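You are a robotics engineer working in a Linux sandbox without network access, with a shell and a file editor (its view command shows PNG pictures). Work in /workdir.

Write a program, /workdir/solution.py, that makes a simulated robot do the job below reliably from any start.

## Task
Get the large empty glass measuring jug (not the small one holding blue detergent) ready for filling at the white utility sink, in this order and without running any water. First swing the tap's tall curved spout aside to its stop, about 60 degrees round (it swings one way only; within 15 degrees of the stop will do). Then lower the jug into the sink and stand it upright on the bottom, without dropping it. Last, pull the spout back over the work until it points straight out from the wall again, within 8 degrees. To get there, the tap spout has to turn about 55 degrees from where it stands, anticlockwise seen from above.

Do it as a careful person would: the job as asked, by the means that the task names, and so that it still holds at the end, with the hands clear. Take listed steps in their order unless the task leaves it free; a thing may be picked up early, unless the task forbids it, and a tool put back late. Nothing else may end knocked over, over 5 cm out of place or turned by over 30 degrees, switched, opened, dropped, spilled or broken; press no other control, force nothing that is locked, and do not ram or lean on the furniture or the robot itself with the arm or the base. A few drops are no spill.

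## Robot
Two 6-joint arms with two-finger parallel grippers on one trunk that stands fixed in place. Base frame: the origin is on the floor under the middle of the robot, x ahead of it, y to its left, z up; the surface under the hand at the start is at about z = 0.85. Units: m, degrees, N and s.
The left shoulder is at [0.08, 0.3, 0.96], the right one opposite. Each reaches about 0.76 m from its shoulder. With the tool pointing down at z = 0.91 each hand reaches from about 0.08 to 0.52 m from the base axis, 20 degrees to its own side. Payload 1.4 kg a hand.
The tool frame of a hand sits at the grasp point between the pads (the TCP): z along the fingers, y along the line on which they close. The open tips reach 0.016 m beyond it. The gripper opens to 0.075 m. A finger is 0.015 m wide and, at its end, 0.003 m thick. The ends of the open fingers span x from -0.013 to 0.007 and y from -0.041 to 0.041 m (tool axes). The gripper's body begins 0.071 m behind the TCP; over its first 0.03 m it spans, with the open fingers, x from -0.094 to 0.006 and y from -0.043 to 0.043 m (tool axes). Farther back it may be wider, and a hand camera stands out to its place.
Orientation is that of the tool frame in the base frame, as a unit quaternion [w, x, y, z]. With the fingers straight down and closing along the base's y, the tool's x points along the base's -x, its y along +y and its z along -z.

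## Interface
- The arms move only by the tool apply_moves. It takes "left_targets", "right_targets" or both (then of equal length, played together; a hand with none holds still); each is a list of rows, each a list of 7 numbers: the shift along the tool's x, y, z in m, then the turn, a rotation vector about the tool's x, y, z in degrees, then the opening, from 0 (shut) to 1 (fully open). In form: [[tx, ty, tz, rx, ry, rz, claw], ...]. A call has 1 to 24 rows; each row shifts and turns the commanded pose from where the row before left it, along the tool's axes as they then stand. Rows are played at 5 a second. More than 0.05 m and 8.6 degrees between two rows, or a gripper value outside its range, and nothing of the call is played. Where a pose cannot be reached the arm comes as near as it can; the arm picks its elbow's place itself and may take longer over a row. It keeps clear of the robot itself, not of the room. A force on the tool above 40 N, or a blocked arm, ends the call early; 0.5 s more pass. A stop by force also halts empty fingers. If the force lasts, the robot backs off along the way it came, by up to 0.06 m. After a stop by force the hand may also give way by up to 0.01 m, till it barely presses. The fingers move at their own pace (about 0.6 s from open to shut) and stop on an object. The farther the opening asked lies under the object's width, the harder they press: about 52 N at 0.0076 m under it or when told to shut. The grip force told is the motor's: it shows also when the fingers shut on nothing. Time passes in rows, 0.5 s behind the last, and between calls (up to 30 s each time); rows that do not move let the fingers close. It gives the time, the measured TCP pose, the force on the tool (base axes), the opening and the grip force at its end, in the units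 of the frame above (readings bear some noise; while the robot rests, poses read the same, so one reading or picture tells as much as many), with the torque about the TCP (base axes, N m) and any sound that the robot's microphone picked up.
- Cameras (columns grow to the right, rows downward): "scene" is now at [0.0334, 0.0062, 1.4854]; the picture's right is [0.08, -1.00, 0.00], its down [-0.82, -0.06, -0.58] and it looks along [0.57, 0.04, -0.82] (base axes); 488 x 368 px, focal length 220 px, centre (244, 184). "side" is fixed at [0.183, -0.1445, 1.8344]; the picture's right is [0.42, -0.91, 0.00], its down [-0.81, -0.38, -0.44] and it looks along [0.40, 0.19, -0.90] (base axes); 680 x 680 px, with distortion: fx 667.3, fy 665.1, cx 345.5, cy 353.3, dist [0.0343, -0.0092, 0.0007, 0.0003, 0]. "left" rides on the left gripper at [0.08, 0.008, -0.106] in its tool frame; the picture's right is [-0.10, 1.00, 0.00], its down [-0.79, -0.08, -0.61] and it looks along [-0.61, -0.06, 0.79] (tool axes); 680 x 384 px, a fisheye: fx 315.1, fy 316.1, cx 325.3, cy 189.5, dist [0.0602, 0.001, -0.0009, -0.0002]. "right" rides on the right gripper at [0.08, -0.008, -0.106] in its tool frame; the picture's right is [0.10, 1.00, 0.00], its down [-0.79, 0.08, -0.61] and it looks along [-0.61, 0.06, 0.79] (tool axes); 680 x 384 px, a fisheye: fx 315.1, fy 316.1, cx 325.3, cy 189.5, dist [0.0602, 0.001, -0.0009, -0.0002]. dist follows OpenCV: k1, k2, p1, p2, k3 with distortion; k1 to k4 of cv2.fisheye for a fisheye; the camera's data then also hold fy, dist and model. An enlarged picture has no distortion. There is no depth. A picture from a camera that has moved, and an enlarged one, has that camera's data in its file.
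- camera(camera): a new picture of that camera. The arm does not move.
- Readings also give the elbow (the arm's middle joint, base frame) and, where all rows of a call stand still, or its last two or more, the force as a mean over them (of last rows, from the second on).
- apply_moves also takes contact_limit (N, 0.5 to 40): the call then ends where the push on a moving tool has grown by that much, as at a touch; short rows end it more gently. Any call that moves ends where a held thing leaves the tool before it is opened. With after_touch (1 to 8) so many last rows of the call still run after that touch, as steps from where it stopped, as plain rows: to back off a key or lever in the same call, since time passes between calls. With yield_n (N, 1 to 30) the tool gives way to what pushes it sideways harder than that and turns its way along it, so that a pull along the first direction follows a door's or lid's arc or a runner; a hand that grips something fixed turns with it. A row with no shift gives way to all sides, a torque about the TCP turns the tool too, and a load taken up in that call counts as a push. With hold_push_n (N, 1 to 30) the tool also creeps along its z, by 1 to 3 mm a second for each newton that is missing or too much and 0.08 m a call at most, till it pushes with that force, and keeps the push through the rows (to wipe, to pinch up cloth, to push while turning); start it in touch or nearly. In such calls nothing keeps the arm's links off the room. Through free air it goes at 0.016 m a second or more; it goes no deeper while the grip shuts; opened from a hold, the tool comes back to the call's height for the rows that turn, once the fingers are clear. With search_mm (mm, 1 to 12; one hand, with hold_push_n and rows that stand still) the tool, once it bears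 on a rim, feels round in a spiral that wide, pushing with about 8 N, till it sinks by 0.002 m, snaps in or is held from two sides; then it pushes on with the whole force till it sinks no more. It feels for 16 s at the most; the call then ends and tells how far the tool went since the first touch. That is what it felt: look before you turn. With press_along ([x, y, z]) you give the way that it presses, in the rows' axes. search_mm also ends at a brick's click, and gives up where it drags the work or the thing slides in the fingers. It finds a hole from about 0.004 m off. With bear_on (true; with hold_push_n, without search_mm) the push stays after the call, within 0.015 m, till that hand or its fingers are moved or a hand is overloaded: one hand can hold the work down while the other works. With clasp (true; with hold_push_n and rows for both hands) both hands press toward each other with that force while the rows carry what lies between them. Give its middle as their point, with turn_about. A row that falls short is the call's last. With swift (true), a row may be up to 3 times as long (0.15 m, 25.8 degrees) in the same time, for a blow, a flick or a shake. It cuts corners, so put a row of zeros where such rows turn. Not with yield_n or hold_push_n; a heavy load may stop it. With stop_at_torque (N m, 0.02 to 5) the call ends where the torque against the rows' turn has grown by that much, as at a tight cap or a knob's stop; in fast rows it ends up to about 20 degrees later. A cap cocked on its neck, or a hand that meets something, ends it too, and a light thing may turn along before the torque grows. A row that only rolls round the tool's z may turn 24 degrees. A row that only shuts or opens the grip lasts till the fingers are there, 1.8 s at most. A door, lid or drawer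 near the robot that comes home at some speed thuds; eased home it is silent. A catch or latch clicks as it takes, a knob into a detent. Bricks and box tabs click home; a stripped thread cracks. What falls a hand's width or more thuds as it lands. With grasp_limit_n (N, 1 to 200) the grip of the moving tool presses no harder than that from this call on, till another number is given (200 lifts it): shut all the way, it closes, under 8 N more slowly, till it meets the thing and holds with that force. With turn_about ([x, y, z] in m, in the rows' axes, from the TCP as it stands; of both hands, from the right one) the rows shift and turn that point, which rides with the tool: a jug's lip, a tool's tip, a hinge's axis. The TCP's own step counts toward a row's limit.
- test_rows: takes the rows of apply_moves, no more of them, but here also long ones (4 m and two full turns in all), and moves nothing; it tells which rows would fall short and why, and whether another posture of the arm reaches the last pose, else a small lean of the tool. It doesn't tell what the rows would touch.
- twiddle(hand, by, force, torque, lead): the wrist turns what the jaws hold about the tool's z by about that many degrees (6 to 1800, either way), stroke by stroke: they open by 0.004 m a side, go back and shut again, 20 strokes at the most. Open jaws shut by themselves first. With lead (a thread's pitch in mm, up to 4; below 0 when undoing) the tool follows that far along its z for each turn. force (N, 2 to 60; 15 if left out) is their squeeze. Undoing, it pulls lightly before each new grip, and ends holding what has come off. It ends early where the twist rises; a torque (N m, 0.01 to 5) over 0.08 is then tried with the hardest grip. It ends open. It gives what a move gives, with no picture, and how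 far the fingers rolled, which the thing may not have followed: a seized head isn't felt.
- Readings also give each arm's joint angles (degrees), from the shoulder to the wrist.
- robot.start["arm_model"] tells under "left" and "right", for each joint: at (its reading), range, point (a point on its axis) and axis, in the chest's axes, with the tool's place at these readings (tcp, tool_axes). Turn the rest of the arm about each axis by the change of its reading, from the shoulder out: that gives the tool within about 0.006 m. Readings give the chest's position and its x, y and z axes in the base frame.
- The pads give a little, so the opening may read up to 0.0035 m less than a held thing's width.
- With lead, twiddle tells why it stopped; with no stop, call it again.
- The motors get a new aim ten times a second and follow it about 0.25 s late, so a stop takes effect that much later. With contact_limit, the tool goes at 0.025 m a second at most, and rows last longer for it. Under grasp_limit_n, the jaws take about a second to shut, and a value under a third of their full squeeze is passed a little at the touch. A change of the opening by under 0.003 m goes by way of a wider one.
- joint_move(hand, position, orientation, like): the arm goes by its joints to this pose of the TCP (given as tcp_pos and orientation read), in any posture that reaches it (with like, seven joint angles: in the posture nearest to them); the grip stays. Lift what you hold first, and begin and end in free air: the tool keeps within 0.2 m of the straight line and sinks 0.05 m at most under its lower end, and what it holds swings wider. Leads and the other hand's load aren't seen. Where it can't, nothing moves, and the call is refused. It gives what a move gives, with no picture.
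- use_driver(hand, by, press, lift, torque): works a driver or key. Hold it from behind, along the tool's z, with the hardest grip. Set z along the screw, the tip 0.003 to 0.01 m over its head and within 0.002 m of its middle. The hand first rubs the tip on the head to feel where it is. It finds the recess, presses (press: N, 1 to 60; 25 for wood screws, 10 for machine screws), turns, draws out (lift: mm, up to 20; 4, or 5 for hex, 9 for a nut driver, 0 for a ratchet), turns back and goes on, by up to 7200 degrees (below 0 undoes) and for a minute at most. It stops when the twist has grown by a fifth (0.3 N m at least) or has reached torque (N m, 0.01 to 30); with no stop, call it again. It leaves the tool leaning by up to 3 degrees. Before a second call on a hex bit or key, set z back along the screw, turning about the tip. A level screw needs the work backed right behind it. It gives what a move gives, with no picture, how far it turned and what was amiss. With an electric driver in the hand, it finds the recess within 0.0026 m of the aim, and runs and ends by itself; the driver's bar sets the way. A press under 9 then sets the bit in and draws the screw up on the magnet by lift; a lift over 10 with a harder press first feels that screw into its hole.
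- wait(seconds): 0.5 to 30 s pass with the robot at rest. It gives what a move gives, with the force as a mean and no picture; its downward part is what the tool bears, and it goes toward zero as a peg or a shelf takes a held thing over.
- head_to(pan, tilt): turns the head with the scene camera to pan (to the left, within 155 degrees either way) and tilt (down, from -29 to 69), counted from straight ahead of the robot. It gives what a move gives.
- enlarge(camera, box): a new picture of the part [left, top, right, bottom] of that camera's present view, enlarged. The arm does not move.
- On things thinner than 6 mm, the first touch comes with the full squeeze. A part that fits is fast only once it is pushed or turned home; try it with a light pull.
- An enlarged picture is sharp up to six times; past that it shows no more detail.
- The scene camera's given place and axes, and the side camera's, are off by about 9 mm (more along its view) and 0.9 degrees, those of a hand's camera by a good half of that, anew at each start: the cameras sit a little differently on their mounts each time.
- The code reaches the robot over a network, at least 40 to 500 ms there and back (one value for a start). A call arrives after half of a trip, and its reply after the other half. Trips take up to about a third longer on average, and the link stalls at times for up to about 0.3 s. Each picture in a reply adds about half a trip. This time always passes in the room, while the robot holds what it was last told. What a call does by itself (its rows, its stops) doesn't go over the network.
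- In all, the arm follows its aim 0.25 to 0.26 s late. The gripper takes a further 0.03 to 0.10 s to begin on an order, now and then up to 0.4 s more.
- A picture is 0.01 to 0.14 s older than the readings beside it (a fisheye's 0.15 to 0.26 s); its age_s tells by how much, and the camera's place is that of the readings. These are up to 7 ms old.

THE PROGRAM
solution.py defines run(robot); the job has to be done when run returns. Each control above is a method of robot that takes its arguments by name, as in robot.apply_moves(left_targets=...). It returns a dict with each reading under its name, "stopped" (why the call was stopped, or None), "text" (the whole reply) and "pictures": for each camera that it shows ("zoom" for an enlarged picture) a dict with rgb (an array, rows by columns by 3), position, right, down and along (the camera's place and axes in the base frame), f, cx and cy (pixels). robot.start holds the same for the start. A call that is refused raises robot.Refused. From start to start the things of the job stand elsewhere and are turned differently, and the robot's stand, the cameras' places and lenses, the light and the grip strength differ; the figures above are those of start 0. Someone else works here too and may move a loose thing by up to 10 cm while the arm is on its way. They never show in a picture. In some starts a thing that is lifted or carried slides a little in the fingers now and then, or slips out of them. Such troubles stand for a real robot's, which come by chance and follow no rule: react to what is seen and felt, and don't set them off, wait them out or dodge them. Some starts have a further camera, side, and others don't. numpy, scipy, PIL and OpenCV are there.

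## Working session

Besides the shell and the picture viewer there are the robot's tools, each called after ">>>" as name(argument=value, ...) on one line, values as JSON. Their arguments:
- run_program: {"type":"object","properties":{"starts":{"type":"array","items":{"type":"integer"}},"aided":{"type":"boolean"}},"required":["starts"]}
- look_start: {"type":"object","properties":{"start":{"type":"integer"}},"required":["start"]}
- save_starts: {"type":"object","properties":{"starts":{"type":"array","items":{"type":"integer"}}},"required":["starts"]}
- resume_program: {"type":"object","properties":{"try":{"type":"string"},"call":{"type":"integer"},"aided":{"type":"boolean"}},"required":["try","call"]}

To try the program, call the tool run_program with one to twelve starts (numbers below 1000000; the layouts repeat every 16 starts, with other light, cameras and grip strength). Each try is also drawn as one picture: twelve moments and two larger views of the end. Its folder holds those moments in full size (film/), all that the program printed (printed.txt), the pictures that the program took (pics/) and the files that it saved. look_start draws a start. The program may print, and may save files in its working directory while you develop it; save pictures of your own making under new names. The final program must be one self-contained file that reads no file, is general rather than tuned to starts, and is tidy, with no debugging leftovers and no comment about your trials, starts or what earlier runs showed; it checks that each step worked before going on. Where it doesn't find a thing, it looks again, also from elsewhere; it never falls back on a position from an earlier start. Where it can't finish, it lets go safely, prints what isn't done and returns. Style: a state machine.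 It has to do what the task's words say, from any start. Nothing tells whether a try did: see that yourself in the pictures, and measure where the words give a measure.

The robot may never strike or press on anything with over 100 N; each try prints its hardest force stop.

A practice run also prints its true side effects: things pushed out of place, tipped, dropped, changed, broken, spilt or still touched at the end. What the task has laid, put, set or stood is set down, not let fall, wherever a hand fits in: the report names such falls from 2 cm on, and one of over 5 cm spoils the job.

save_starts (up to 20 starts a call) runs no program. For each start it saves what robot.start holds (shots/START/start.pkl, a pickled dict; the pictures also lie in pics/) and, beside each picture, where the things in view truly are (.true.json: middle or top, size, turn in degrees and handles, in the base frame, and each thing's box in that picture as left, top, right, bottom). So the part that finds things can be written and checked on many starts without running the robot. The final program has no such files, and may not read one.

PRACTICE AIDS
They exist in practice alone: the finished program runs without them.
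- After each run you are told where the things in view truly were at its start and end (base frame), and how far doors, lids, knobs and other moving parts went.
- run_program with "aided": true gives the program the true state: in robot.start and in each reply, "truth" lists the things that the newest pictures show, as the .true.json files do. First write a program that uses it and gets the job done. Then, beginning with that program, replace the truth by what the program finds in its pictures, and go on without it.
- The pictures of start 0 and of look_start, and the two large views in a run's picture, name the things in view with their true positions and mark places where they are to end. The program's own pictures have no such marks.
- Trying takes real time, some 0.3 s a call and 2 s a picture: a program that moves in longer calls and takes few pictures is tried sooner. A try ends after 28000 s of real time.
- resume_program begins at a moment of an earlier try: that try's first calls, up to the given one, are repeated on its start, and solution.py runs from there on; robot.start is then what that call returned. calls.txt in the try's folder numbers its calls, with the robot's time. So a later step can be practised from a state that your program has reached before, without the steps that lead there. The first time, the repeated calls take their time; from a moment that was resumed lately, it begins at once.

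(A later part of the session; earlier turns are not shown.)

>>> run_program(starts=[6,3,13], aided=true)

```text
start 6: the program ran to its end; ended at 183 s after 106 calls; force stops 0; side effects: none; picture: runs/007_start6/film.png
truly, at the start (base frame, m): tap spout middle [0.795, 0.17, 1.13], turned to 0.0 degrees (shut 0.0, open 60.0); measuring jug middle [0.65, -0.333, 0.915], turned 73.0 degrees; utility sink middle [0.633, 0.17, 0.43], turned -90.0 degrees; tumble dryer water tank middle [0.398, -0.312, 0.768], slid to 0.0 (shut 0.0, open 0.2); tumble dryer program dial middle [0.316, -0.495, 0.776], turned to -0.0 degrees (shut 0.0, open 315.0); tumble dryer power button middle [0.324, -0.65, 0.76], slid to -0.0 (shut 0.0, open 0.002)
truly, at the end (base frame, m): tap spout middle [0.795, 0.178, 1.13], turned to -5.6 degrees (shut 0.0, open 60.0); measuring jug middle [0.652, 0.166, 0.615], turned 113.0 degrees; utility sink middle [0.633, 0.17, 0.43], turned -90.0 degrees; tumble dryer program dial middle [0.316, -0.495, 0.776], turned to -0.0 degrees (shut 0.0, open 315.0); tumble dryer power button middle [0.324, -0.65, 0.76], slid to -0.0 (shut 0.0, open 0.002); tumble dryer start button middle [0.324, -0.755, 0.76], slid to -0.0 (shut 0.0, open 0.002)
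truly, parts that move: tap spout turns from 0 (shut) to 60 (open) degrees: 0 at the start, -5.9 to 56.8 on the way, -5.6 at the end; tumble dryer water tank slides from 0 (shut) to 200 (open) mm: 0 at the start, 0 to 0 on the way, 0 at the end; tumble dryer program dial turns from 0 (shut) to 315 (open) degrees: -0 at the start, -0 to -0 on the way, -0 at the end; tumble dryer power button slides from 0 (shut) to 2 (open) mm: -0 at the start, -0 to -0 on the way, -0 at the end; hot tap turns from 0 (shut) to 85 (open) degrees: 0 at the start, 0 to 0 on the way, 0 at the end; cold tap turns from 0 (shut) to 85 (open) degrees: -0 at the start, -0 to -0 on the way, -0 at the end; boost button slides from 0 (shut) to 3 (open) mm: -0 at the start, -0 to -0 on the way, -0 at the end; tumble dryer start button slides from 0 (shut) to 2 (open) mm: -0 at the start, -0 to -0 on the way, -0 at the end
The spout stands 56 degrees aside.
The jug stands upright in the sink.
The spout is back, 6 degrees from straight out. The job is done.

start 3: the program ran to its end; ended at 173 s after 103 calls; force stops 0; side effects: none; picture: runs/007_start3/film.png
truly, at the start (base frame, m): tap spout middle [0.795, 0.27, 1.13], turned to 0.0 degrees (shut 0.0, open 60.0); measuring jug middle [0.674, -0.21, 0.915], turned -13.0 degrees; utility sink middle [0.633, 0.27, 0.43], turned -90.0 degrees; tumble dryer water tank middle [0.398, -0.212, 0.768], slid to 0.0 (shut 0.0, open 0.2); tumble dryer program dial middle [0.316, -0.395, 0.776], turned to -0.0 degrees (shut 0.0, open 315.0); tumble dryer power button middle [0.324, -0.55, 0.76], slid to -0.0 (shut 0.0, open 0.002); tumble dryer start button middle [0.324, -0.655, 0.76], slid to -0.0 (shut 0.0, open 0.002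)
truly, at the end (base frame, m): tap spout middle [0.795, 0.277, 1.13], turned to -4.8 degrees (shut 0.0, open 60.0); measuring jug middle [0.653, 0.272, 0.615], turned 59.0 degrees; utility sink middle [0.633, 0.27, 0.43], turned -90.0 degrees; tumble dryer power button middle [0.324, -0.55, 0.76], slid to -0.0 (shut 0.0, open 0.002); tumble dryer start button middle [0.324, -0.655, 0.76], slid to -0.0 (shut 0.0, open 0.002); tumble dryer program dial middle [0.316, -0.395, 0.776], turned to -0.0 degrees (shut 0.0, open 315.0)
truly, parts that move: tap spout turns from 0 (shut) to 60 (open) degrees: 0 at the start, -4.9 to 56.8 on the way, -4.8 at the end; tumble dryer water tank slides from 0 (shut) to 200 (open) mm: 0 at the start, 0 to 0 on the way, 0 at the end; tumble dryer program dial turns from 0 (shut) to 315 (open) degrees: -0 at the start, -0 to -0 on the way, -0 at the end; tumble dryer power button slides from 0 (shut) to 2 (open) mm: -0 at the start, -0 to -0 on the way, -0 at the end; tumble dryer start button slides from 0 (shut) to 2 (open) mm: -0 at the start, -0 to -0 on the way, -0 at the end; boost button slides from 0 (shut) to 3 (open) mm: -0 at the start, -0 to -0 on the way, -0 at the end; hot tap turns from 0 (shut) to 85 (open) degrees: 0 at the start, 0 to 0 on the way, 0 at the end; cold tap turns from 0 (shut) to 85 (open) degrees: -0 at the start, -0 to -0 on the way, -0 at the end
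The spout stands 56 degrees aside.
The jug is not where the hand expected it; looking again.
The jug stands upright in the sink.
The spout is back, 5 degrees from straight out. The job is done.

start 13: the program ran to its end; ended at 176 s after 107 calls; force stops 0; side effects: none; picture: runs/007_start13/film.png
truly, at the start (base frame, m): tap spout middle [0.795, 0.12, 1.13], turned to 0.0 degrees (shut 0.0, open 60.0); measuring jug middle [0.506, -0.323, 0.915], turned -136.0 degrees; utility sink middle [0.633, 0.12, 0.43], turned -90.0 degrees; tumble dryer water tank middle [0.398, -0.362, 0.768], slid to 0.0 (shut 0.0, open 0.2); tumble dryer program dial middle [0.316, -0.545, 0.776], turned to -0.0 degrees (shut 0.0, open 315.0); tumble dryer power button middle [0.324, -0.7, 0.76], slid to -0.0 (shut 0.0, open 0.002)
truly, at the end (base frame, m): tap spout middle [0.795, 0.124, 1.13], turned to -3.0 degrees (shut 0.0, open 60.0); measuring jug middle [0.661, 0.112, 0.615], turned -86.0 degrees; utility sink middle [0.633, 0.12, 0.43], turned -90.0 degrees; tumble dryer program dial middle [0.316, -0.545, 0.776], turned to -0.0 degrees (shut 0.0, open 315.0); tumble dryer power button middle [0.324, -0.7, 0.76], slid to -0.0 (shut 0.0, open 0.002)
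truly, parts that move: tap spout turns from 0 (shut) to 60 (open) degrees: 0 at the start, -4 to 56.4 on the way, -3 at the end; tumble dryer water tank slides from 0 (shut) to 200 (open) mm: 0 at the start, 0 to 0 on the way, 0 at the end; tumble dryer program dial turns from 0 (shut) to 315 (open) degrees: -0 at the start, -0 to -0 on the way, -0 at the end; tumble dryer power button slides from 0 (shut) to 2 (open) mm: -0 at the start, -0 to -0 on the way, -0 at the end; boost button slides from 0 (shut) to 3 (open) mm: -0 at the start, -0 to -0 on the way, -0 at the end; cold tap turns from 0 (shut) to 85 (open) degrees: -0 at the start, -0 to -0 on the way, -0 at the end; hot tap turns from 0 (shut) to 85 (open) degrees: 0 at the start, 0 to 0 on the way, 0 at the end
The spout stands 54 degrees aside.
The jug stands upright in the sink.
The spout is back, 3 degrees from straight out. The job is done.
```

```bash
cd /workdir && for s in 6 3 13; do echo == $s; grep -v -E " (jug wide|lower) " runs/007_start$s/notes.txt | cut -d' ' -f3- | cut -c1-130; done
```

```text
== 6
sink [ 0.571  0.17  -0.265] [ 0.002  0.004 -0.006  0.488  0.408  0.165] 0.597 | err [   0.229   -0.486 -264.545]
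spout -0.230 0.637 | 0.0
spout grip 0.022 [ 0.072 -0.002  0.006  0.454]
lead 4.979 [-0.816  0.004 -0.009 -0.887] 1.094 [-8.6, 2.5, -0.7]
lead 11.012 [-1.295  0.004 -0.012 -1.5  ] 1.095 [-5.0, 3.4, 0.5]
lead 17.177 [-1.697  0.004 -0.015 -1.872] 1.095 [-1.7, 3.0, 0.7]
lead 23.804 [-1.959  0.003 -0.017 -2.06 ] 1.095 [-5.2, 4.2, 0.8]
lead 30.539 [-2.115  0.004 -0.018 -2.433] 1.096 [-4.8, 4.0, 1.7]
lead 37.449 [-2.197  0.004 -0.019 -2.682] 1.096 [-8.3, 6.3, 0.1]
lead 44.587 [-2.126  0.004 -0.021 -2.797] 1.096 [-7.0, 6.0, 0.4]
lead 51.901 [-1.97   0.003 -0.022 -2.898] 1.097 [-7.8, 5.9, 0.7]
lead 55.956 [-1.897  0.009 -0.056 -7.191] 1.129 [-6.0, 4.9, 2.7]
lead 57.001 [-1.856  0.008 -0.054 -7.457] 1.113 [2.4, 1.8, 2.8]
None ['left hand out of reach, approached as far as the arm can: row 1 (row 1: the arm is stretched; short by 0.0 m and 3.0 degree
spout 51.481 0.771 | 51.8
spout grip 0.023 [-0.335 -0.003 -0.003  0.47 ]
lead 55.701 [ 0.408  0.005 -0.011 -2.671] 1.103 [-15.9, 5.6, -0.8]
lead 57.043 [ 0.427  0.002 -0.006 -1.498] 1.087 [1.3, -0.5, 1.9]
spout 56.394 0.787 | 56.8
jug close [ 0.645 -0.356  0.849] 0.918 72.000 | err [ 1.625 -1.714 -0.968] yaw 73.0 tilt 0
plan right 39 -1 79
hand [-0.003  0.007 -0.006] 0.772
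last look [ 0.645 -0.356  0.849] 0.826 0.894 | err [ 1.625 -1.714 -0.968] yaw 73.0 tilt 0
down [ 0.021 -0.004  0.002 -0.355]
shut [0.012 0.002 0.    0.068] 0.005
lift -0.008 0.005
carried [-0.568 -0.005  0.024 -0.561] 0.005
jug close [ 0.389 -0.256  0.85 ] 0.899 78.000 | err [ 0.842 -0.336  0.066] yaw 76.0 tilt 0
plan left 53 -1 53
hand [-0.004 -0.008  0.012] 0.688
last look [ 0.389 -0.256  0.85 ] 0.174 0.995 | err [ 0.842 -0.336  0.066] yaw 76.0 tilt 0
down [-0.248  0.002 -0.004  0.467]
shut [-0.122 -0.001 -0.005 -0.256] 0.010
lift -0.001 0.010
carried [-0.515 -0.007  0.351  0.33 ] 0.010
jug close [0.662 0.145 0.55 ] 0.783 114.000 | err [ 1.59  -0.363  0.419] yaw 113.0 tilt 0
spout 56.402 0.784 | 56.8
spout grip 0.023 [-0.293 -0.    -0.006  0.445]
lead 50.198 [ 0.618 -0.005  0.045  4.222] 1.049 [16.7, -6.5, 0.0]
lead 44.120 [ 0.93  -0.005  0.036  2.672] 1.083 [8.5, -4.2, -0.4]
lead 38.040 [ 1.293 -0.005  0.032  2.274] 1.082 [5.7, -3.1, -0.7]
lead 32.188 [ 1.714 -0.005  0.029  2.437] 1.082 [10.9, -4.4, 0.5]
lead 25.765 [ 2.028 -0.004  0.028  2.377] 1.081 [4.6, -4.7, 0.3]
lead 18.578 [ 2.176 -0.002  0.027  2.184] 1.082 [10.5, -5.2, -0.3]
lead 11.447 [ 2.319 -0.003  0.027  1.952] 1.081 [5.4, -4.2, -0.2]
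lead 3.835 [ 2.343 -0.004  0.028  2.379] 1.080 [2.8, -2.8, 0.7]
lead -4.274 [ 2.268 -0.004  0.028  2.246] 1.081 [4.2, -3.7, 0.3]
lead -6.427 [ 2.116 -0.005  0.028  2.327] 1.081 [6.5, -3.1, -0.3]
spout -5.856 0.659 | -5.6
== 3
sink [ 0.568  0.269 -0.11 ] [-0.005 -0.008 -0.019 -1.193 -1.011 -0.401] 0.544 | err [  -3.556   -0.818 -110.095]
spout 0.114 0.556 | 0.0
spout grip 0.023 [ 0.051 -0.002  0.003  0.384]
lead 4.550 [-1.097  0.004 -0.005 -0.28 ] 1.092 [-6.8, 1.7, -0.4]
lead 10.697 [-1.615  0.002 -0.007 -0.332] 1.092 [-6.2, 3.1, -0.1]
lead 17.676 [-1.892  0.001 -0.008 -0.732] 1.092 [-5.6, 3.7, -0.1]
lead 24.714 [-2.11   0.002 -0.009 -1.041] 1.092 [-4.7, 4.0, -0.4]
lead 31.671 [-2.298  0.003 -0.01  -0.937] 1.093 [-6.6, 4.3, 0.3]
lead 38.665 [-2.435  0.003 -0.011 -1.17 ] 1.093 [-6.4, 5.3, 0.1]
lead 45.575 [-2.515  0.004 -0.012 -1.077] 1.093 [-7.9, 5.1, 0.0]
lead 52.728 [-2.48   0.003 -0.013 -1.251] 1.093 [-9.4, 5.9, 0.8]
lead 60.123 [-2.325  0.003 -0.014 -1.417] 1.094 [-12.3, 6.3, -0.2]
spout 56.450 0.733 | 56.8
jug close [ 0.65  -0.205  0.849] 0.816 345.000 | err [-2.222 -0.04  -0.589] yaw -13.0 tilt 0
plan right 42 1 79
hand [0.    0.002 0.002] 0.655
last look [ 0.65  -0.205  0.849] 0.500 0.316 | err [88.592  5.215 -0.589] yaw -15.0 tilt 0
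jug close [ 0.559 -0.21   0.85 ] 0.857 345.000 | err [-2.392 -0.059 -0.494] yaw -15.0 tilt 0
plan right 35 1 75
hand [0.001 0.003 0.002] 0.712
last look [ 0.559 -0.21   0.85 ] 0.521 0.896 | err [-2.392 -0.059 -0.494] yaw -15.0 tilt 0
down [-0.084 -0.004  0.002 -0.345]
shut [-0.049  0.002  0.001 -0.212] 0.006
lift -0.007 0.006
carried [ 0.272 -0.004  0.025 -0.81 ] 0.006
jug close [ 0.386 -0.157  0.849] 0.859 3.000 | err [-2.613 -0.363 -0.766] yaw 4.0 tilt 0
plan left 46 -1 46
hand [-0.008 -0.012  0.01 ] 0.542
last look [ 0.386 -0.157  0.849] 0.104 0.923 | err [-2.613 -0.363 -0.766] yaw 4.0 tilt 0
down [ 0.249 -0.004 -0.002 -0.629]
shut [0.076 0.004 0.004 0.54 ] 0.008
lift -0.005 0.008
carried [-0.141 -0.005  0.364  0.822] 0.008
jug close [0.64  0.252 0.551] 0.646 60.000 | err [-2.082 -0.83   0.983] yaw 59.0 tilt 0
spout 56.450 0.731 | 56.8
spout grip 0.022 [-0.094 -0.001  0.006  0.586]
lead 48.866 [ 0.157 -0.001 -0.011 -2.709] 1.096 [13.0, -4.0, 0.1]
lead 41.611 [ 0.25  -0.002 -0.014 -2.946] 1.095 [7.9, -1.7, 0.4]
lead 34.148 [ 0.313 -0.002 -0.015 -3.011] 1.095 [11.7, -2.3, 1.2]
lead 27.384 [ 0.578 -0.003 -0.016 -3.194] 1.094 [13.1, -2.6, 0.7]
lead 20.720 [ 0.932 -0.002 -0.016 -3.19 ] 1.094 [8.6, -1.7, 1.2]
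lead 14.278 [ 1.345 -0.003 -0.016 -3.369] 1.093 [5.1, -1.5, 1.1]
lead 7.563 [ 1.69  -0.003 -0.015 -2.969] 1.093 [4.7, -3.1, 0.5]
lead -0.629 [ 1.623 -0.003 -0.015 -3.085] 1.093 [5.7, -1.7, 1.6]
lead -6.019 [ 1.634 -0.002 -0.014 -3.027] 1.093 [4.7, -1.8, 0.4]
spout -4.695 0.575 | -4.8
== 13
sink [ 0.571  0.12  -0.182] [-0.005 -0.004  0.003 -0.833 -0.155  0.749] 0.561 | err [  -0.303    0.277 -182.031]
spout -0.031 0.588 | 0.0
spout grip 0.023 [-0.045 -0.    -0.     0.008]
lead 6.733 [-0.267 -0.001 -0.001 -1.262] 1.091 [8.1, 5.3, -0.8]
lead 11.827 [-1.031 -0.001  0.001 -0.587] 1.087 [8.9, 7.1, 1.0]
lead 14.774 [-2.344 -0.002  0.002 -0.259] 1.087 [8.4, 8.1, 0.5]
lead 18.511 [-3.457 -0.001  0.004  0.25 ] 1.086 [-2.1, 5.2, -0.1]
lead 31.369 [-2.188 -0.001  0.006  0.795] 1.086 [-0.6, 1.3, -0.2]
lead 39.730 [-2.084  0.     0.007  1.813] 1.086 [-16.1, -4.8, 1.2]
lead 49.316 [-1.673 -0.001  0.007  1.924] 1.086 [-10.2, -1.5, 0.0]
lead 58.290 [-1.411 -0.003  0.038  6.293] 1.056 [-9.1, -1.7, -0.3]
lead 55.966 [-2.392 -0.004  0.031  3.458] 1.084 [15.6, 9.9, 0.3]
lead 55.841 [-3.417 -0.004  0.022  2.304] 1.089 [12.4, 10.4, -0.7]
lead 56.431 [-4.344 -0.003  0.022  3.269] 1.082 [4.0, 8.8, 0.1]
lead 56.298 [-5.28  -0.003  0.017  1.593] 1.088 [-4.3, 6.8, -0.2]
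lead 56.912 [-6.082 -0.003  0.022  2.906] 1.079 [-4.0, 8.1, 0.4]
lead 57.094 [-6.764 -0.002  0.014  0.986] 1.090 [11.0, 13.8, -0.3]
lead 57.830 [-7.272 -0.003  0.011  1.126] 1.088 [11.2, 15.3, 1.1]
stopped in row 1 (right hand): the arm was blocked (hand on something outside); the commanded pose is now the measured one []
spout 54.219 0.767 | 54.4
jug close [ 0.524 -0.308  0.849] 0.876 225.000 | err [ 1.702 -0.565 -1.003] yaw -136.0 tilt 0
plan right 35 1 79
hand [-0.001 -0.001 -0.002] 0.646
last look [ 0.524 -0.308  0.849] 0.653 0.801 | err [ 1.702 -0.565 -1.003] yaw -136.0 tilt 0
down [-0.075 -0.003  0.005  0.41 ]
shut [-0.023  0.    -0.     0.407] 0.005
lift -0.010 0.005
carried [ 0.998 -0.005  0.025 -0.541] 0.005
jug close [ 0.385 -0.301  0.85 ] 0.851 228.000 | err [ 0.     0.673 -0.051] yaw -133.0 tilt 0
plan left 64 1 64
hand [ 0.004  0.003 -0.002] 0.651
last look [ 0.385 -0.301  0.85 ] 0.743 0.885 | err [ 0.     0.673 -0.051] yaw -133.0 tilt 0
down [ 0.443 -0.002  0.004 -0.294]
shut [0.094 0.003 0.004 0.687] 0.009
lift -0.002 0.009
carried [ 0.488 -0.003  0.351 -1.002] 0.009
jug close [0.66  0.135 0.551] 0.701 273.000 | err [1.007 0.648 0.806] yaw -86.0 tilt 0
spout 54.220 0.774 | 54.4
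spout grip 0.024 [-0.396  0.001 -0.006 -0.829]
lead 49.320 [ 1.156 -0.003  0.011  0.158] 1.083 [2.8, -0.7, -1.7]
lead 46.498 [ 2.468 -0.004  0.013  0.806] 1.083 [7.8, 1.6, -1.6]
lead 43.258 [ 3.698 -0.003  0.015  1.304] 1.084 [10.5, 0.1, -1.5]
lead 41.592 [ 5.324 -0.004  0.015  1.654] 1.084 [3.0, -4.6, -1.1]
lead 22.358 [ 2.426 -0.004  0.015  1.95 ] 1.085 [-0.8, -2.7, -1.8]
lead 14.866 [ 2.636 -0.003  0.014  2.153] 1.085 [-8.7, -8.5, -3.4]
lead 6.711 [ 2.738 -0.004  0.013  2.055] 1.086 [-5.8, -6.3, -1.8]
lead -3.553 [ 2.364 -0.007  0.039  4.99 ] 1.059 [4.9, 0.5, -2.6]
lead -1.434 [ 3.319 -0.007  0.028  2.482] 1.088 [7.8, 0.4, -3.0]
None ['right hand out of reach, approached as far as the arm can: row 1 (row 1: the arm is stretched; short by 0.016 m and 1.0 deg
spout -3.050 0.565 | -3.0
```

```bash
cd /workdir && wc -l src/*.py && cat src/4_job.py
```

```text
  178 src/1_edges.py
  210 src/2_shapes.py
  188 src/3_arm.py
  305 src/4_job.py
   34 src/9_dev.py
  915 total


# ---------------------------------------------------------------- the job

HEAD_POSES = [(-3, 42), (-28, 50), (22, 50)]
SINK_SEEN, SPOUT_SEEN, JUG_SEEN, JUG_GLIMPSED = 0.4, 0.4, 0.45, 0.35
ASIDE, ASIDE_ENOUGH, BACK, BACK_ENOUGH = 52.0, 46.5, 4.0, 7.0
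SPOUT_GRIP_Z, SPOUT_PITCH = 1.089, 103.0
DEEP_GRIP, BAD_GRIP = 0.014, 0.017
HAND_OVER = [WORKTOP_FRONT + 0.061, WORKTOP_LEFT - 0.061, WORKTOP_Z]
FILLING_PLACE = [0.082, 0.0, BASIN_Z]
STEPS = ("swing the spout aside", "stand the jug in the sink", "pull the spout back")


class Job:
    """A state machine: each state is a method that returns the next one, or None at the end."""

    MOST_VISITS = 10

    def __init__(self, robot):
        self.robot, self.head = robot, Head(robot)
        self.arms = {hand: Arm(robot, hand) for hand in ("right", "left")}
        self.visits, self.steps_done = Counter(), 0
        self.sink = self.carry = None

    def run(self):
        state = self.clear_the_view
        while state:
            name = state.__name__
            self.visits[name] += 1
            try:
                state = state() if self.visits[name] <= self.MOST_VISITS else self.give_up(f"{name} keeps failing")
            except self.robot.Refused as refusal:
                state = self.give_up(f"the robot refused a call in {name}: {refusal}")

    # -- getting ready

    def clear_the_view(self):
        for arm in self.arms.values():
            if not (arm.leave_start() or arm.rise() and arm.park()):
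                return self.give_up(f"the {arm.hand} arm is blocked")
        return self.find_sink

    def find_sink(self):
        """Views from differently turned heads tell the sink's place from the camera's own misalignment."""
        for pose in HEAD_POSES:
            self.head.turn(*pose)
            rough = rough_sink(self.head.plain)
            basin = rough.at([0, 0, 0.8])
            views = [self.head.close_up(basin, 1.1), self.worktop_view(rough)]
            tap_view = self.tap_view(rough)
            for pan, tilt in ((28, 66), (-30, 27)):
                self.head.turn(round(float(bearing(basin))) + pan, tilt)
                views.append(self.head.close_up(basin, 1.2))
            sink, mount, share = fit_sink(rough, views, tap_view)
            self.note('sink', sink.pose, mount, share)
            if share > SINK_SEEN:
                self.sink, self.head.mount = sink, mount
                return self.spout_aside
        return self.give_up("the sink was not found")

    def worktop_view(self, sink):
        return self.head.close_up(sink.at([0.0, WORKTOP_LEFT - 0.25, 0.88]), 0.9)

    def tap_view(self, sink):
        return self.head.close_up(sink.at([0.23, -0.06, 1.06]), 0.65)

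    # -- the spout

    def look_at_spout(self):
        for pose in HEAD_POSES:
            self.head.turn(*pose)
            swing, share = fit_swing(self.tap_view(self.sink), self.sink)
            self.note('spout', swing, share)
            if share > SPOUT_SEEN:
                return swing
        return None

    def at_outlet(self, arm, swing, depth=0.0):
        return arm.pose_at(self.sink.outlet(swing, SPOUT_GRIP_Z), SPOUT_PITCH) + shift(depth)

    def stroke_spout(self, start, end):
        """Grip the spout's outlet (deeper for a pull than for a push), lead it toward `end` and let go."""
        arm = min(self.arms.values(), key=lambda arm: max(self.at_outlet(arm, swing)[RADIUS] for swing in (0, 56)))
        outlet = self.at_outlet(arm, start)
        pulling = self.at_outlet(arm, start + np.sign(end - start))[RADIUS] < outlet[RADIUS]
        grip, arm.opening = within_reach(outlet + shift(0.009 if pulling else -0.003)), 0.9
        if arm.move(grip + shift(-0.3, pitch=-30), grip + shift(-0.08)) and arm.move(grip, step=0.015):
            arm.grip(0, grasp_limit_n=20)
            self.note('spout grip', arm.width, arm.measured - grip)
            self.lead_spout(arm, start, end, grip[RADIUS] - outlet[RADIUS])
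            arm.move(np.r_[arm.measured[:2], SPOUT_GRIP_Z, SPOUT_PITCH])
        arm.grip(0.8, grasp_limit_n=200)
        arm.move(arm.aim + shift(-0.1), arm.aim + shift(-0.3, pitch=-30))
        arm.park()

    def lead_spout(self, arm, swing, end, depth):
        """Step along the arc from where the hand really is, keeping the lead that the soft joints need."""
        way = np.sign(end - swing)
        for _ in range(25):
            lead = np.clip((arm.aim - arm.measured) * [1, 0, 0.7, 0], [-7, 0, -0.03, 0], [7, 0, 0.03, 0])
            pose = within_reach(self.at_outlet(arm, swing + way * min(8, way * (end - swing)), depth) + lead)
            at_limit = np.linalg.norm((arm.frame(pose)[0] - arm.command[0])[:2]) < 0.002
            if at_limit or arm.width < SPOUT_RADIUS or not arm.move(pose, step=0.015):
                return
            swing = self.sink.swing_at(arm.frame(arm.measured - shift(depth))[0])
            self.note('lead', swing, arm.aim - arm.measured, arm.measured[HEIGHT], arm.reply[arm.hand + '_contact_force'])
            if way * (end - swing) < 1.5:
                return

    def spout_aside(self):
        swing, strokes = self.look_at_spout(), self.visits["spout_aside"] - 1
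        if swing is None:
            return self.give_up("the spout was not found")
        if swing >= (ASIDE if strokes < 2 else ASIDE_ENOUGH):
            print(f"The spout stands {swing:.0f} degrees aside.")
            self.steps_done = 1
            return self.find_jug
        self.stroke_spout(swing, 61.0)
        return self.spout_aside

    def spout_back(self):
        swing, strokes = self.look_at_spout(), self.visits["spout_back"] - 1
        if swing is None:
            return self.give_up("the spout was not found")
        if swing <= (BACK if strokes < 2 else BACK_ENOUGH):
            print(f"The spout is back, {abs(swing):.0f} degrees from straight out. The job is done.")
            return None
        self.stroke_spout(swing, -6.0)
        return self.spout_back

    # -- the jug

    def look_for_jug(self, view, places):
        """The jug among these places, confirmed in a closer view, or None."""
        foot, share = fit_jug(view, places)
        self.note('jug wide', foot, share)
        if share < JUG_GLIMPSED:
            return None
        view = self.head.close_up(foot + UP * JUG_HEIGHT / 2, 0.5)
        foot, share = fit_jug(view, around(foot, 0.02, 0.004))
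        self.note('jug close', foot, share, handle_direction(view, foot))
        return Jug(foot, handle_direction(view, foot)) if share > JUG_SEEN else None

    def look_in_basin(self):
        return self.look_for_jug(self.head.close_up(self.sink.at([0, 0, 0.6]), 0.7), self.sink.basin_places())

    def find_jug(self):
        for pose in HEAD_POSES:
            self.head.turn(*pose)
            jug = self.look_for_jug(self.worktop_view(self.sink), self.sink.worktop_places())
            if jug:
                return self.plan_carry(jug)
        return self.check_jug

    def plan_carry(self, jug):
        """Straight into the sink if the left hand can hold the jug well, else to the corner first."""
        corner = self.sink.at(HAND_OVER)
        direct = Carry(self.arms["left"], jug, self.sink.at(FILLING_PLACE), 0.045)
        relay = Carry(self.arms["right"], jug, corner, 0.02)
        gain = np.linalg.norm(jug.foot - BASES["left"]) - np.linalg.norm(corner - BASES["left"])
        self.carry = direct if direct.possible and (direct.pitch <= 58 or gain < 0.015) else relay
        self.note('plan', self.carry.arm.hand, self.carry.pitch, self.carry.side, direct.pitch)
        return self.reach_for_jug if self.carry.possible else self.give_up("the jug stands out of reach")

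    def reach_for_jug(self):
        """The hand is not quite where it reads, so its own camera corrects the aim on the way."""
        carry, arm = self.carry, self.carry.arm
        arm.opening = OPEN
        if not arm.move(carry.lookout()):
            return self.back_off
        error, share = jug_from_hand(arm.view(), arm.read_frame[0], carry.foot)
        self.note('hand', error, share)
        if share > JUG_SEEN and np.linalg.norm(error) < 0.025:
            carry.hand_error = 0.75 * error
        hover = carry.hover()
        return self.last_look if arm.move(hover + shift(-0.02, 0.03), hover) else self.back_off

    def last_look(self):
        """The jug may have been moved while the hand was on its way."""
        foot, arm = self.carry.foot, self.carry.arm
        in_sight, share = jug_in_place(self.head.close_up(foot + UP * JUG_HEIGHT / 2, 0.5), foot)
        self.note('last look', foot, in_sight, share)
        if in_sight < 0.1:
            still_there = jug_from_hand(arm.view(), arm.read_frame[0], foot)[1] > 0.25
        else:
            still_there = share > JUG_SEEN
        return self.grip_jug if still_there else self.back_off

    def holding_jug(self):
        return self.carry.arm.opening == 0 and self.carry.arm.width > 0.002

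    def grip_jug(self):
        arm, pinch = self.carry.arm, self.carry.pinch(self.carry.foot)
        if not arm.move(pinch, step=0.01) or arm.measured[HEIGHT] > pinch[HEIGHT] + 0.016:
            return self.back_off
        self.note('down', arm.measured - pinch)
        arm.settle(pinch)
        arm.grip(0)
        self.note('shut', arm.measured - pinch, arm.width)
        if arm.width > DEEP_GRIP:
            arm.grip(0.55)
            arm.settle(pinch + shift(height=0.005))
            arm.grip(0)
            self.note('shut', arm.measured - pinch, arm.width)
        if not self.holding_jug() or arm.width > BAD_GRIP:
            arm.grip(0.6)
            return self.back_off
        self.carry.gripped_at = arm.measured
        return self.lift_jug

    def lift_jug(self):
        carry, arm = self.carry, self.carry.arm
        arm.move(arm.aim + shift(-0.006, 0.025, 1.5), carry.lifted(), step=0.012)
        for _ in range(3):
            missing = carry.gripped_at[HEIGHT] + carry.clearance - arm.measured[HEIGHT]
            self.note('lift', missing, arm.width)
            if not self.holding_jug():
                return self.back_off
            if missing < 0.006:
                return self.carry_jug
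            arm.move(arm.aim + shift(-0.003, missing + 0.002), step=0.012)
        return self.put_jug_back

    def carry_jug(self):
        carry, arm = self.carry, self.carry.arm
        arrived = arm.move(carry.over_goal() + shift(height=arm.aim[HEIGHT] - carry.lifted()[HEIGHT]), step=0.025)
        self.note('carried', arm.measured - carry.pinch(carry.goal), arm.width)
        if not self.holding_jug():
            return self.back_off
        return self.set_jug_down if arrived else self.put_jug_back

    def stand_jug(self, foot):
        """Lower the held jug till it stands there and let go. False if it meets something higher up."""
        arm, pose = self.carry.arm, self.carry.pinch(foot)
        pose[HEIGHT] = self.carry.gripped_at[HEIGHT] + foot[2] - self.carry.foot[2]
        pose[PITCH] += self.carry.droop(pose)[PITCH]
        if arm.aim[HEIGHT] > pose[HEIGHT] + 0.1 and not arm.move(pose + shift(height=0.05), step=0.025):
            return False
        arm.move(pose + shift(height=0.005), step=0.008)
        stalls = 0
        for _ in range(8):
            before = arm.measured[HEIGHT]
            arm.move(arm.aim + shift(height=-0.01), step=0.005)
            above = arm.measured[HEIGHT] - pose[HEIGHT]
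            stalls = stalls + 1 if before - arm.measured[HEIGHT] < 0.003 else 0
            self.note('lower', above, stalls, arm.width)
            if not self.holding_jug() or stalls > (0 if above < 0.005 else 1):
                break
        if above > 0.03 or not self.holding_jug():
            return False
        arm.move(np.r_[arm.aim[:2], arm.measured[HEIGHT] - 0.004, self.carry.pitch])
        arm.grip(0.6)
        arm.move(arm.aim + shift(height=0.05), step=0.012)
        return True

    def set_jug_down(self):
        if not self.stand_jug(self.carry.goal):
            return self.put_jug_back if self.holding_jug() else self.back_off
        self.withdraw()
        return self.check_jug if self.carry.goal[2] == BASIN_Z else self.find_jug

    def put_jug_back(self):
        carry, arm = self.carry, self.carry.arm
        arm.move(arm.aim + shift(height=carry.lifted()[HEIGHT] - arm.aim[HEIGHT]), carry.lifted(), step=0.02)
        if self.stand_jug(carry.foot) or not self.holding_jug():
            return self.back_off
        return self.give_up("the jug cannot be set down")

    def withdraw(self):
        self.carry.arm.rise()
        self.carry.arm.park()

    def back_off(self):
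        print("The jug is not where the hand expected it; looking again.")
        self.withdraw()
        return self.find_jug

    def check_jug(self):
        for pose in HEAD_POSES:
            self.head.turn(*pose)
            if self.look_in_basin():
                print("The jug stands upright in the sink.")
                self.steps_done = 2
                return self.spout_back
        if self.visits["check_jug"] < 2:
            return self.find_jug
        return self.give_up("no upright jug is seen on the worktop or in the sink")

    # -- when it cannot go on

    def give_up(self, reason):
        try:
            if self.carry and self.holding_jug():
                self.carry.arm.grip(0.6)
            for arm in self.arms.values():
                arm.rise()
                arm.park()
        except self.robot.Refused:
            pass
        print(f"Stopped: {reason}. Not done: {', '.join(STEPS[self.steps_done:])}.")


def run(robot):
    Job(robot).run()
```

```bash
cd /workdir && cat src/3_arm.py src/9_dev.py
```

```text
# ---------------------------------------------------------------- the arms

# An arm's pose is (bearing, radius, height, pitch): the hand points away from the arm's own base axis, pitched
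# up from straight down, and the fingers close level.
BEARING, RADIUS, HEIGHT, PITCH = range(4)
BASES = {"left": np.array([0.06, 0.3, 0.0]), "right": np.array([0.06, -0.3, 0.0])}
PARKS = {"left": np.array([0.0, 0.22, 1.1, 40.0]), "right": np.array([-70.0, 0.28, 1.1, 40.0])}
UPPER_ARM, FOREARM, SHOULDER, HAND = 0.264, 0.252, (0.02, 0.96), (0.24, 0.044)
CLEAR_Z, OPEN = 1.07, 0.95


def shift(radius=0.0, height=0.0, pitch=0.0):
    return np.array([0.0, radius, height, pitch])


def reachable(pose, spare):
    """Whether the wrist gets there with `spare` metres in hand and without bending to its limit."""
    sin, cos = np.sin(np.radians(pose[PITCH])), np.cos(np.radians(pose[PITCH]))
    out = pose[RADIUS] - SHOULDER[0] - HAND[0] * sin + HAND[1] * cos
    up = pose[HEIGHT] - SHOULDER[1] + HAND[0] * cos + HAND[1] * sin
    span = np.hypot(out, up)
    if span > UPPER_ARM + FOREARM - spare:
        return False
    bend = np.arccos(min((span ** 2 + FOREARM ** 2 - UPPER_ARM ** 2) / (2 * span * FOREARM), 1))
    return np.degrees(np.arctan2(up, out) - bend) < pose[PITCH] + 10 - 150 * spare


def within_reach(pose):
    pose = np.array(pose, float)
    while pose[RADIUS] > 0.2 and not reachable(pose, 0.0015):
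        pose[RADIUS] -= 0.001
    return pose


def pitched_to_reach(pose):
    pose = np.array(pose, float)
    while pose[PITCH] < 100 and not reachable(pose, 0.012):
        pose[PITCH] += 1
    return pose


class Arm:
    """One arm. It keeps track of the commanded pose, from which the robot counts its rows."""

    def __init__(self, robot, hand):
        self.robot, self.hand, self.base = robot, hand, BASES[hand]
        self.reply, self.opening = robot.start, 1.0
        self.take_up_reading()

    @property
    def width(self):
        return self.reply[self.hand + "_width"]

    @property
    def read_frame(self):
        w, x, y, z = self.reply[self.hand + "_orientation"]
        return np.array(self.reply[self.hand + "_tcp_pos"], float), Rotation.from_quat([x, y, z, w]).as_matrix()

    @property
    def measured(self):
        position, axes = self.read_frame
        return self.pose_at(position, np.degrees(np.arccos(np.clip(-axes[2, 2], -1, 1))))

    def take_up_reading(self):
        self.command, self.aim = self.read_frame, self.measured

    def pose_at(self, point, pitch):
        return np.array([bearing(point - self.base), np.linalg.norm((point - self.base)[:2]), point[2], pitch])

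    def frame(self, pose):
        axes = turned(pose[BEARING] * UP) @ turned([0, -pose[PITCH], 0]) @ np.diag([-1.0, 1.0, -1.0])
        return self.base + pose[RADIUS] * heading(pose[BEARING]) + pose[HEIGHT] * UP, axes

    def play(self, frames, pause=0, **options):
        """Lead the tool through these frames. False if the robot cut the move short."""
        rows = []
        for goal, goal_axes in frames:
            position, axes = self.command
            turn = Rotation.from_matrix(axes.T @ goal_axes).as_rotvec(degrees=True)
            count = int(max(np.linalg.norm(goal - position) / 0.04, np.linalg.norm(turn) / 8)) + 1
            for _ in range(count):
                rows.append([*map(float, np.r_[(goal - position) @ axes, turn] / count), self.opening])
                axes = axes @ turned(turn / count)
            self.command = goal, goal_axes
        rows += [[0.0] * 6 + [self.opening]] * pause
        for first in range(0, len(rows), 24):
            self.reply = self.robot.apply_moves(**{self.hand + "_targets": rows[first:first + 24]}, **options)
            if self.reply["stopped"] or "out of reach" in self.reply["text"]:
                self.take_up_reading()
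                return False
        return True

    def move(self, *poses, step=0.03):
        """Go through these poses, `step` metres a row."""
        frames = []
        for pose in map(within_reach, poses):
            way = pose - self.aim
            sweep = np.radians(way[BEARING]) * max(pose[RADIUS], self.aim[RADIUS])
            count = int(max(np.linalg.norm([sweep, *way[1:3]]) / step, np.hypot(way[BEARING], way[PITCH]) / 6)) + 1
            frames += [self.frame(within_reach(self.aim + way * (k + 1) / count)) for k in range(count)]
            self.aim = pose
        return self.play(frames)

    def settle(self, pose):
        """Make up for what the soft joints leave between the tool and this pose."""
        miss = np.clip(pose - self.measured, [-2, -0.015, -0.02, 0], [2, 0.015, 0.02, 0])
        return self.move(self.aim + miss, step=0.01)

    def grip(self, opening, **options):
        self.opening = opening
        return self.play([], pause=5 if opening == 0 else 3, **options)

    def rise(self):
        """Go straight up till the hand is clear of all that stands on the worktop."""
        missing = max(CLEAR_Z - self.aim[HEIGHT], 0)
        return self.move(self.aim + shift(height=min(missing, 0.05)), pitched_to_reach(self.aim + shift(height=missing)))

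    def park(self):
        park = PARKS[self.hand]
        drawn_in = np.array([self.aim[BEARING], min(self.aim[RADIUS], 0.4), park[HEIGHT], min(self.aim[PITCH], 65)])
        arrived = self.move(drawn_in, park)
        if np.any(np.abs(self.measured - park) > [4, 0.02, 0.02, 4]):
            self.take_up_reading()
            arrived = self.move(park)
        return arrived

    def leave_start(self):
        """Lift the hand from wherever it hangs, without turning it, and park it."""
        position, axes = self.command
        high = pitched_to_reach(self.aim + shift(height=0.14))
        leaning = turned([0, self.aim[PITCH] - high[PITCH], 0]) @ axes
        if not self.play([(position + 0.06 * UP, axes), (position + 0.14 * UP, leaning)]):
            return False
        self.aim = high
        return self.move(pitched_to_reach([high[BEARING], high[RADIUS], 1.1, 40])) and self.park()

    def view(self):
        return View(self.robot.camera(camera=self.hand)["pictures"][self.hand])


class Carry:
    """One hand's plan for taking the jug by its rim to a new place, on the side away from its handle."""

    WALL = 0.047
    DROOP = shift(height=0.035, pitch=3.5)

    def __init__(self, arm, jug, goal, clearance):
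        self.arm, self.foot, self.goal, self.clearance = arm, jug.foot, goal, clearance
        self.side = -1 if np.sin(np.radians(jug.handle - bearing(jug.foot - arm.base))) > 0 else 1
        self.hand_error, self.gripped_at = np.zeros(3), None
        for self.pitch in range(35, 80):
            needed = [self.pinch(self.foot), self.hover(), self.lifted(), self.pinch(goal), self.over_goal()]
            self.possible = all(reachable(pose, 0.014) for pose in needed)
            if self.possible:
                break

    def pinch(self, foot):
        """The pose that has the wall of a jug standing there between the fingertips."""
        pose, pitch = self.arm.pose_at(foot + self.hand_error, self.pitch), np.radians(self.pitch)
        depth = np.interp(self.pitch, [30, 50, 65], [0.022, 0.016, 0.009])
        behind = (depth + 0.007 * np.sin(pitch)) * np.tan(pitch) + 0.007 * np.cos(pitch)
        ahead = 0.016 * np.sin(pitch) + 0.008 * np.cos(pitch)
        pose[BEARING] += self.side * np.degrees(np.arcsin(self.WALL / pose[RADIUS]))
        pose[RADIUS] = np.sqrt(pose[RADIUS] ** 2 - self.WALL ** 2) + min((behind - ahead) / 2, 0.015)
        return pose + shift(height=JUG_HEIGHT - depth)

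    def lookout(self):
        """A pose from which the hand's camera sees the whole jug."""
        pose = self.arm.pose_at(np.r_[self.foot[:2], CLEAR_Z], 35)
        pose[RADIUS] = max(pose[RADIUS] - 0.125, 0.2)
        return pitched_to_reach(pose)

    def hover(self):
        return self.pinch(self.foot) + shift(-0.035, 0.048)

    def droop(self, pose):
        """What the jug's weight takes from a commanded pose."""
        return self.DROOP * (pose[RADIUS] / 0.65) ** 1.6

    def lifted(self):
        pose = self.pinch(self.foot) + shift(-self.clearance, self.clearance)
        return pose + self.droop(pose)

    def over_goal(self):
        pose = self.pinch(np.r_[self.goal[:2], self.foot[2] + self.clearance])
        return pose + self.droop(pose)


import pickle, traceback
np.set_printoptions(precision=3, suppress=True, linewidth=170)
class Proxy:
    def __init__(s, robot):
        s.r = robot; s.start = robot.start; s.Refused = robot.Refused; s.log = []; s.notes = []; s.last = robot.start; s.n = 0
        s.T = {t['name']: t for t in robot.start.get('truth', [])}; s.job = None
    def __getattr__(s, name):
        def call(**k):
            r = getattr(s.r, name)(**k); s.n += 1
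            for t in r.get('truth', []): s.T[t['name']] = t
            if name in ('camera', 'enlarge'):
                import sys; f = sys._getframe(1); names = []
                while f and len(names) < 5: names.append(f.f_code.co_name); f = f.f_back
                s.log.append(('/'.join(names), dict(r, last={a: b for a, b in s.last.items() if a != 'pictures'}, T=dict(s.T), n=s.n, mount=s.job.head.mount, sink=s.job.sink and s.job.sink.pose, foot=s.job.carry and s.job.carry.foot)))
            else:
                s.last = r
                extra = [l for l in r['text'].split('\n') if not l.startswith(('left_', 'right_', 'chest', 'head', 'time_s', 'left joints', 'right joints', 'stops so far', 'stopped in'))]
                if r['stopped'] or extra: s.notes.append(f"{s.n} !! {r['stopped']} {extra}")
            return r
        return call
def note(self, tag, *a):
    p = self.robot; j = p.T.get('measuring jug'); tr = ''
    if j and tag.startswith(('jug', 'last')): tr = f" | err {1000*(a[0] - (np.array(j['centre']) - 0.022 * heading(float(j['yaw'])) - UP * 0.065))} yaw {j['yaw']} tilt {j['tilt']}"
    if 'tap spout' in p.T and tag == 'spout': tr = f" | {p.T['tap spout']['now']}"
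    if 'tap spout' in p.T and tag == 'sink': tr = f" | err {1000*(a[0] - [0.5712, p.T['tap spout']['pivot'][1], 0])}"
    p.notes.append(f"{p.n} t{p.last['time_s']:.0f} {tag} " + ' '.join(f'{x:.3f}' if isinstance(x, float) else str(x) for x in a) + tr)
Job.note = note
def run(robot):
    p = Proxy(robot); p.job = Job(p)
    try: p.job.run()
    except Exception: print(traceback.format_exc())
    pickle.dump(p.log, open('log.pkl', 'wb')); open('notes.txt', 'w').write('\n'.join(p.notes) + '\n')
```

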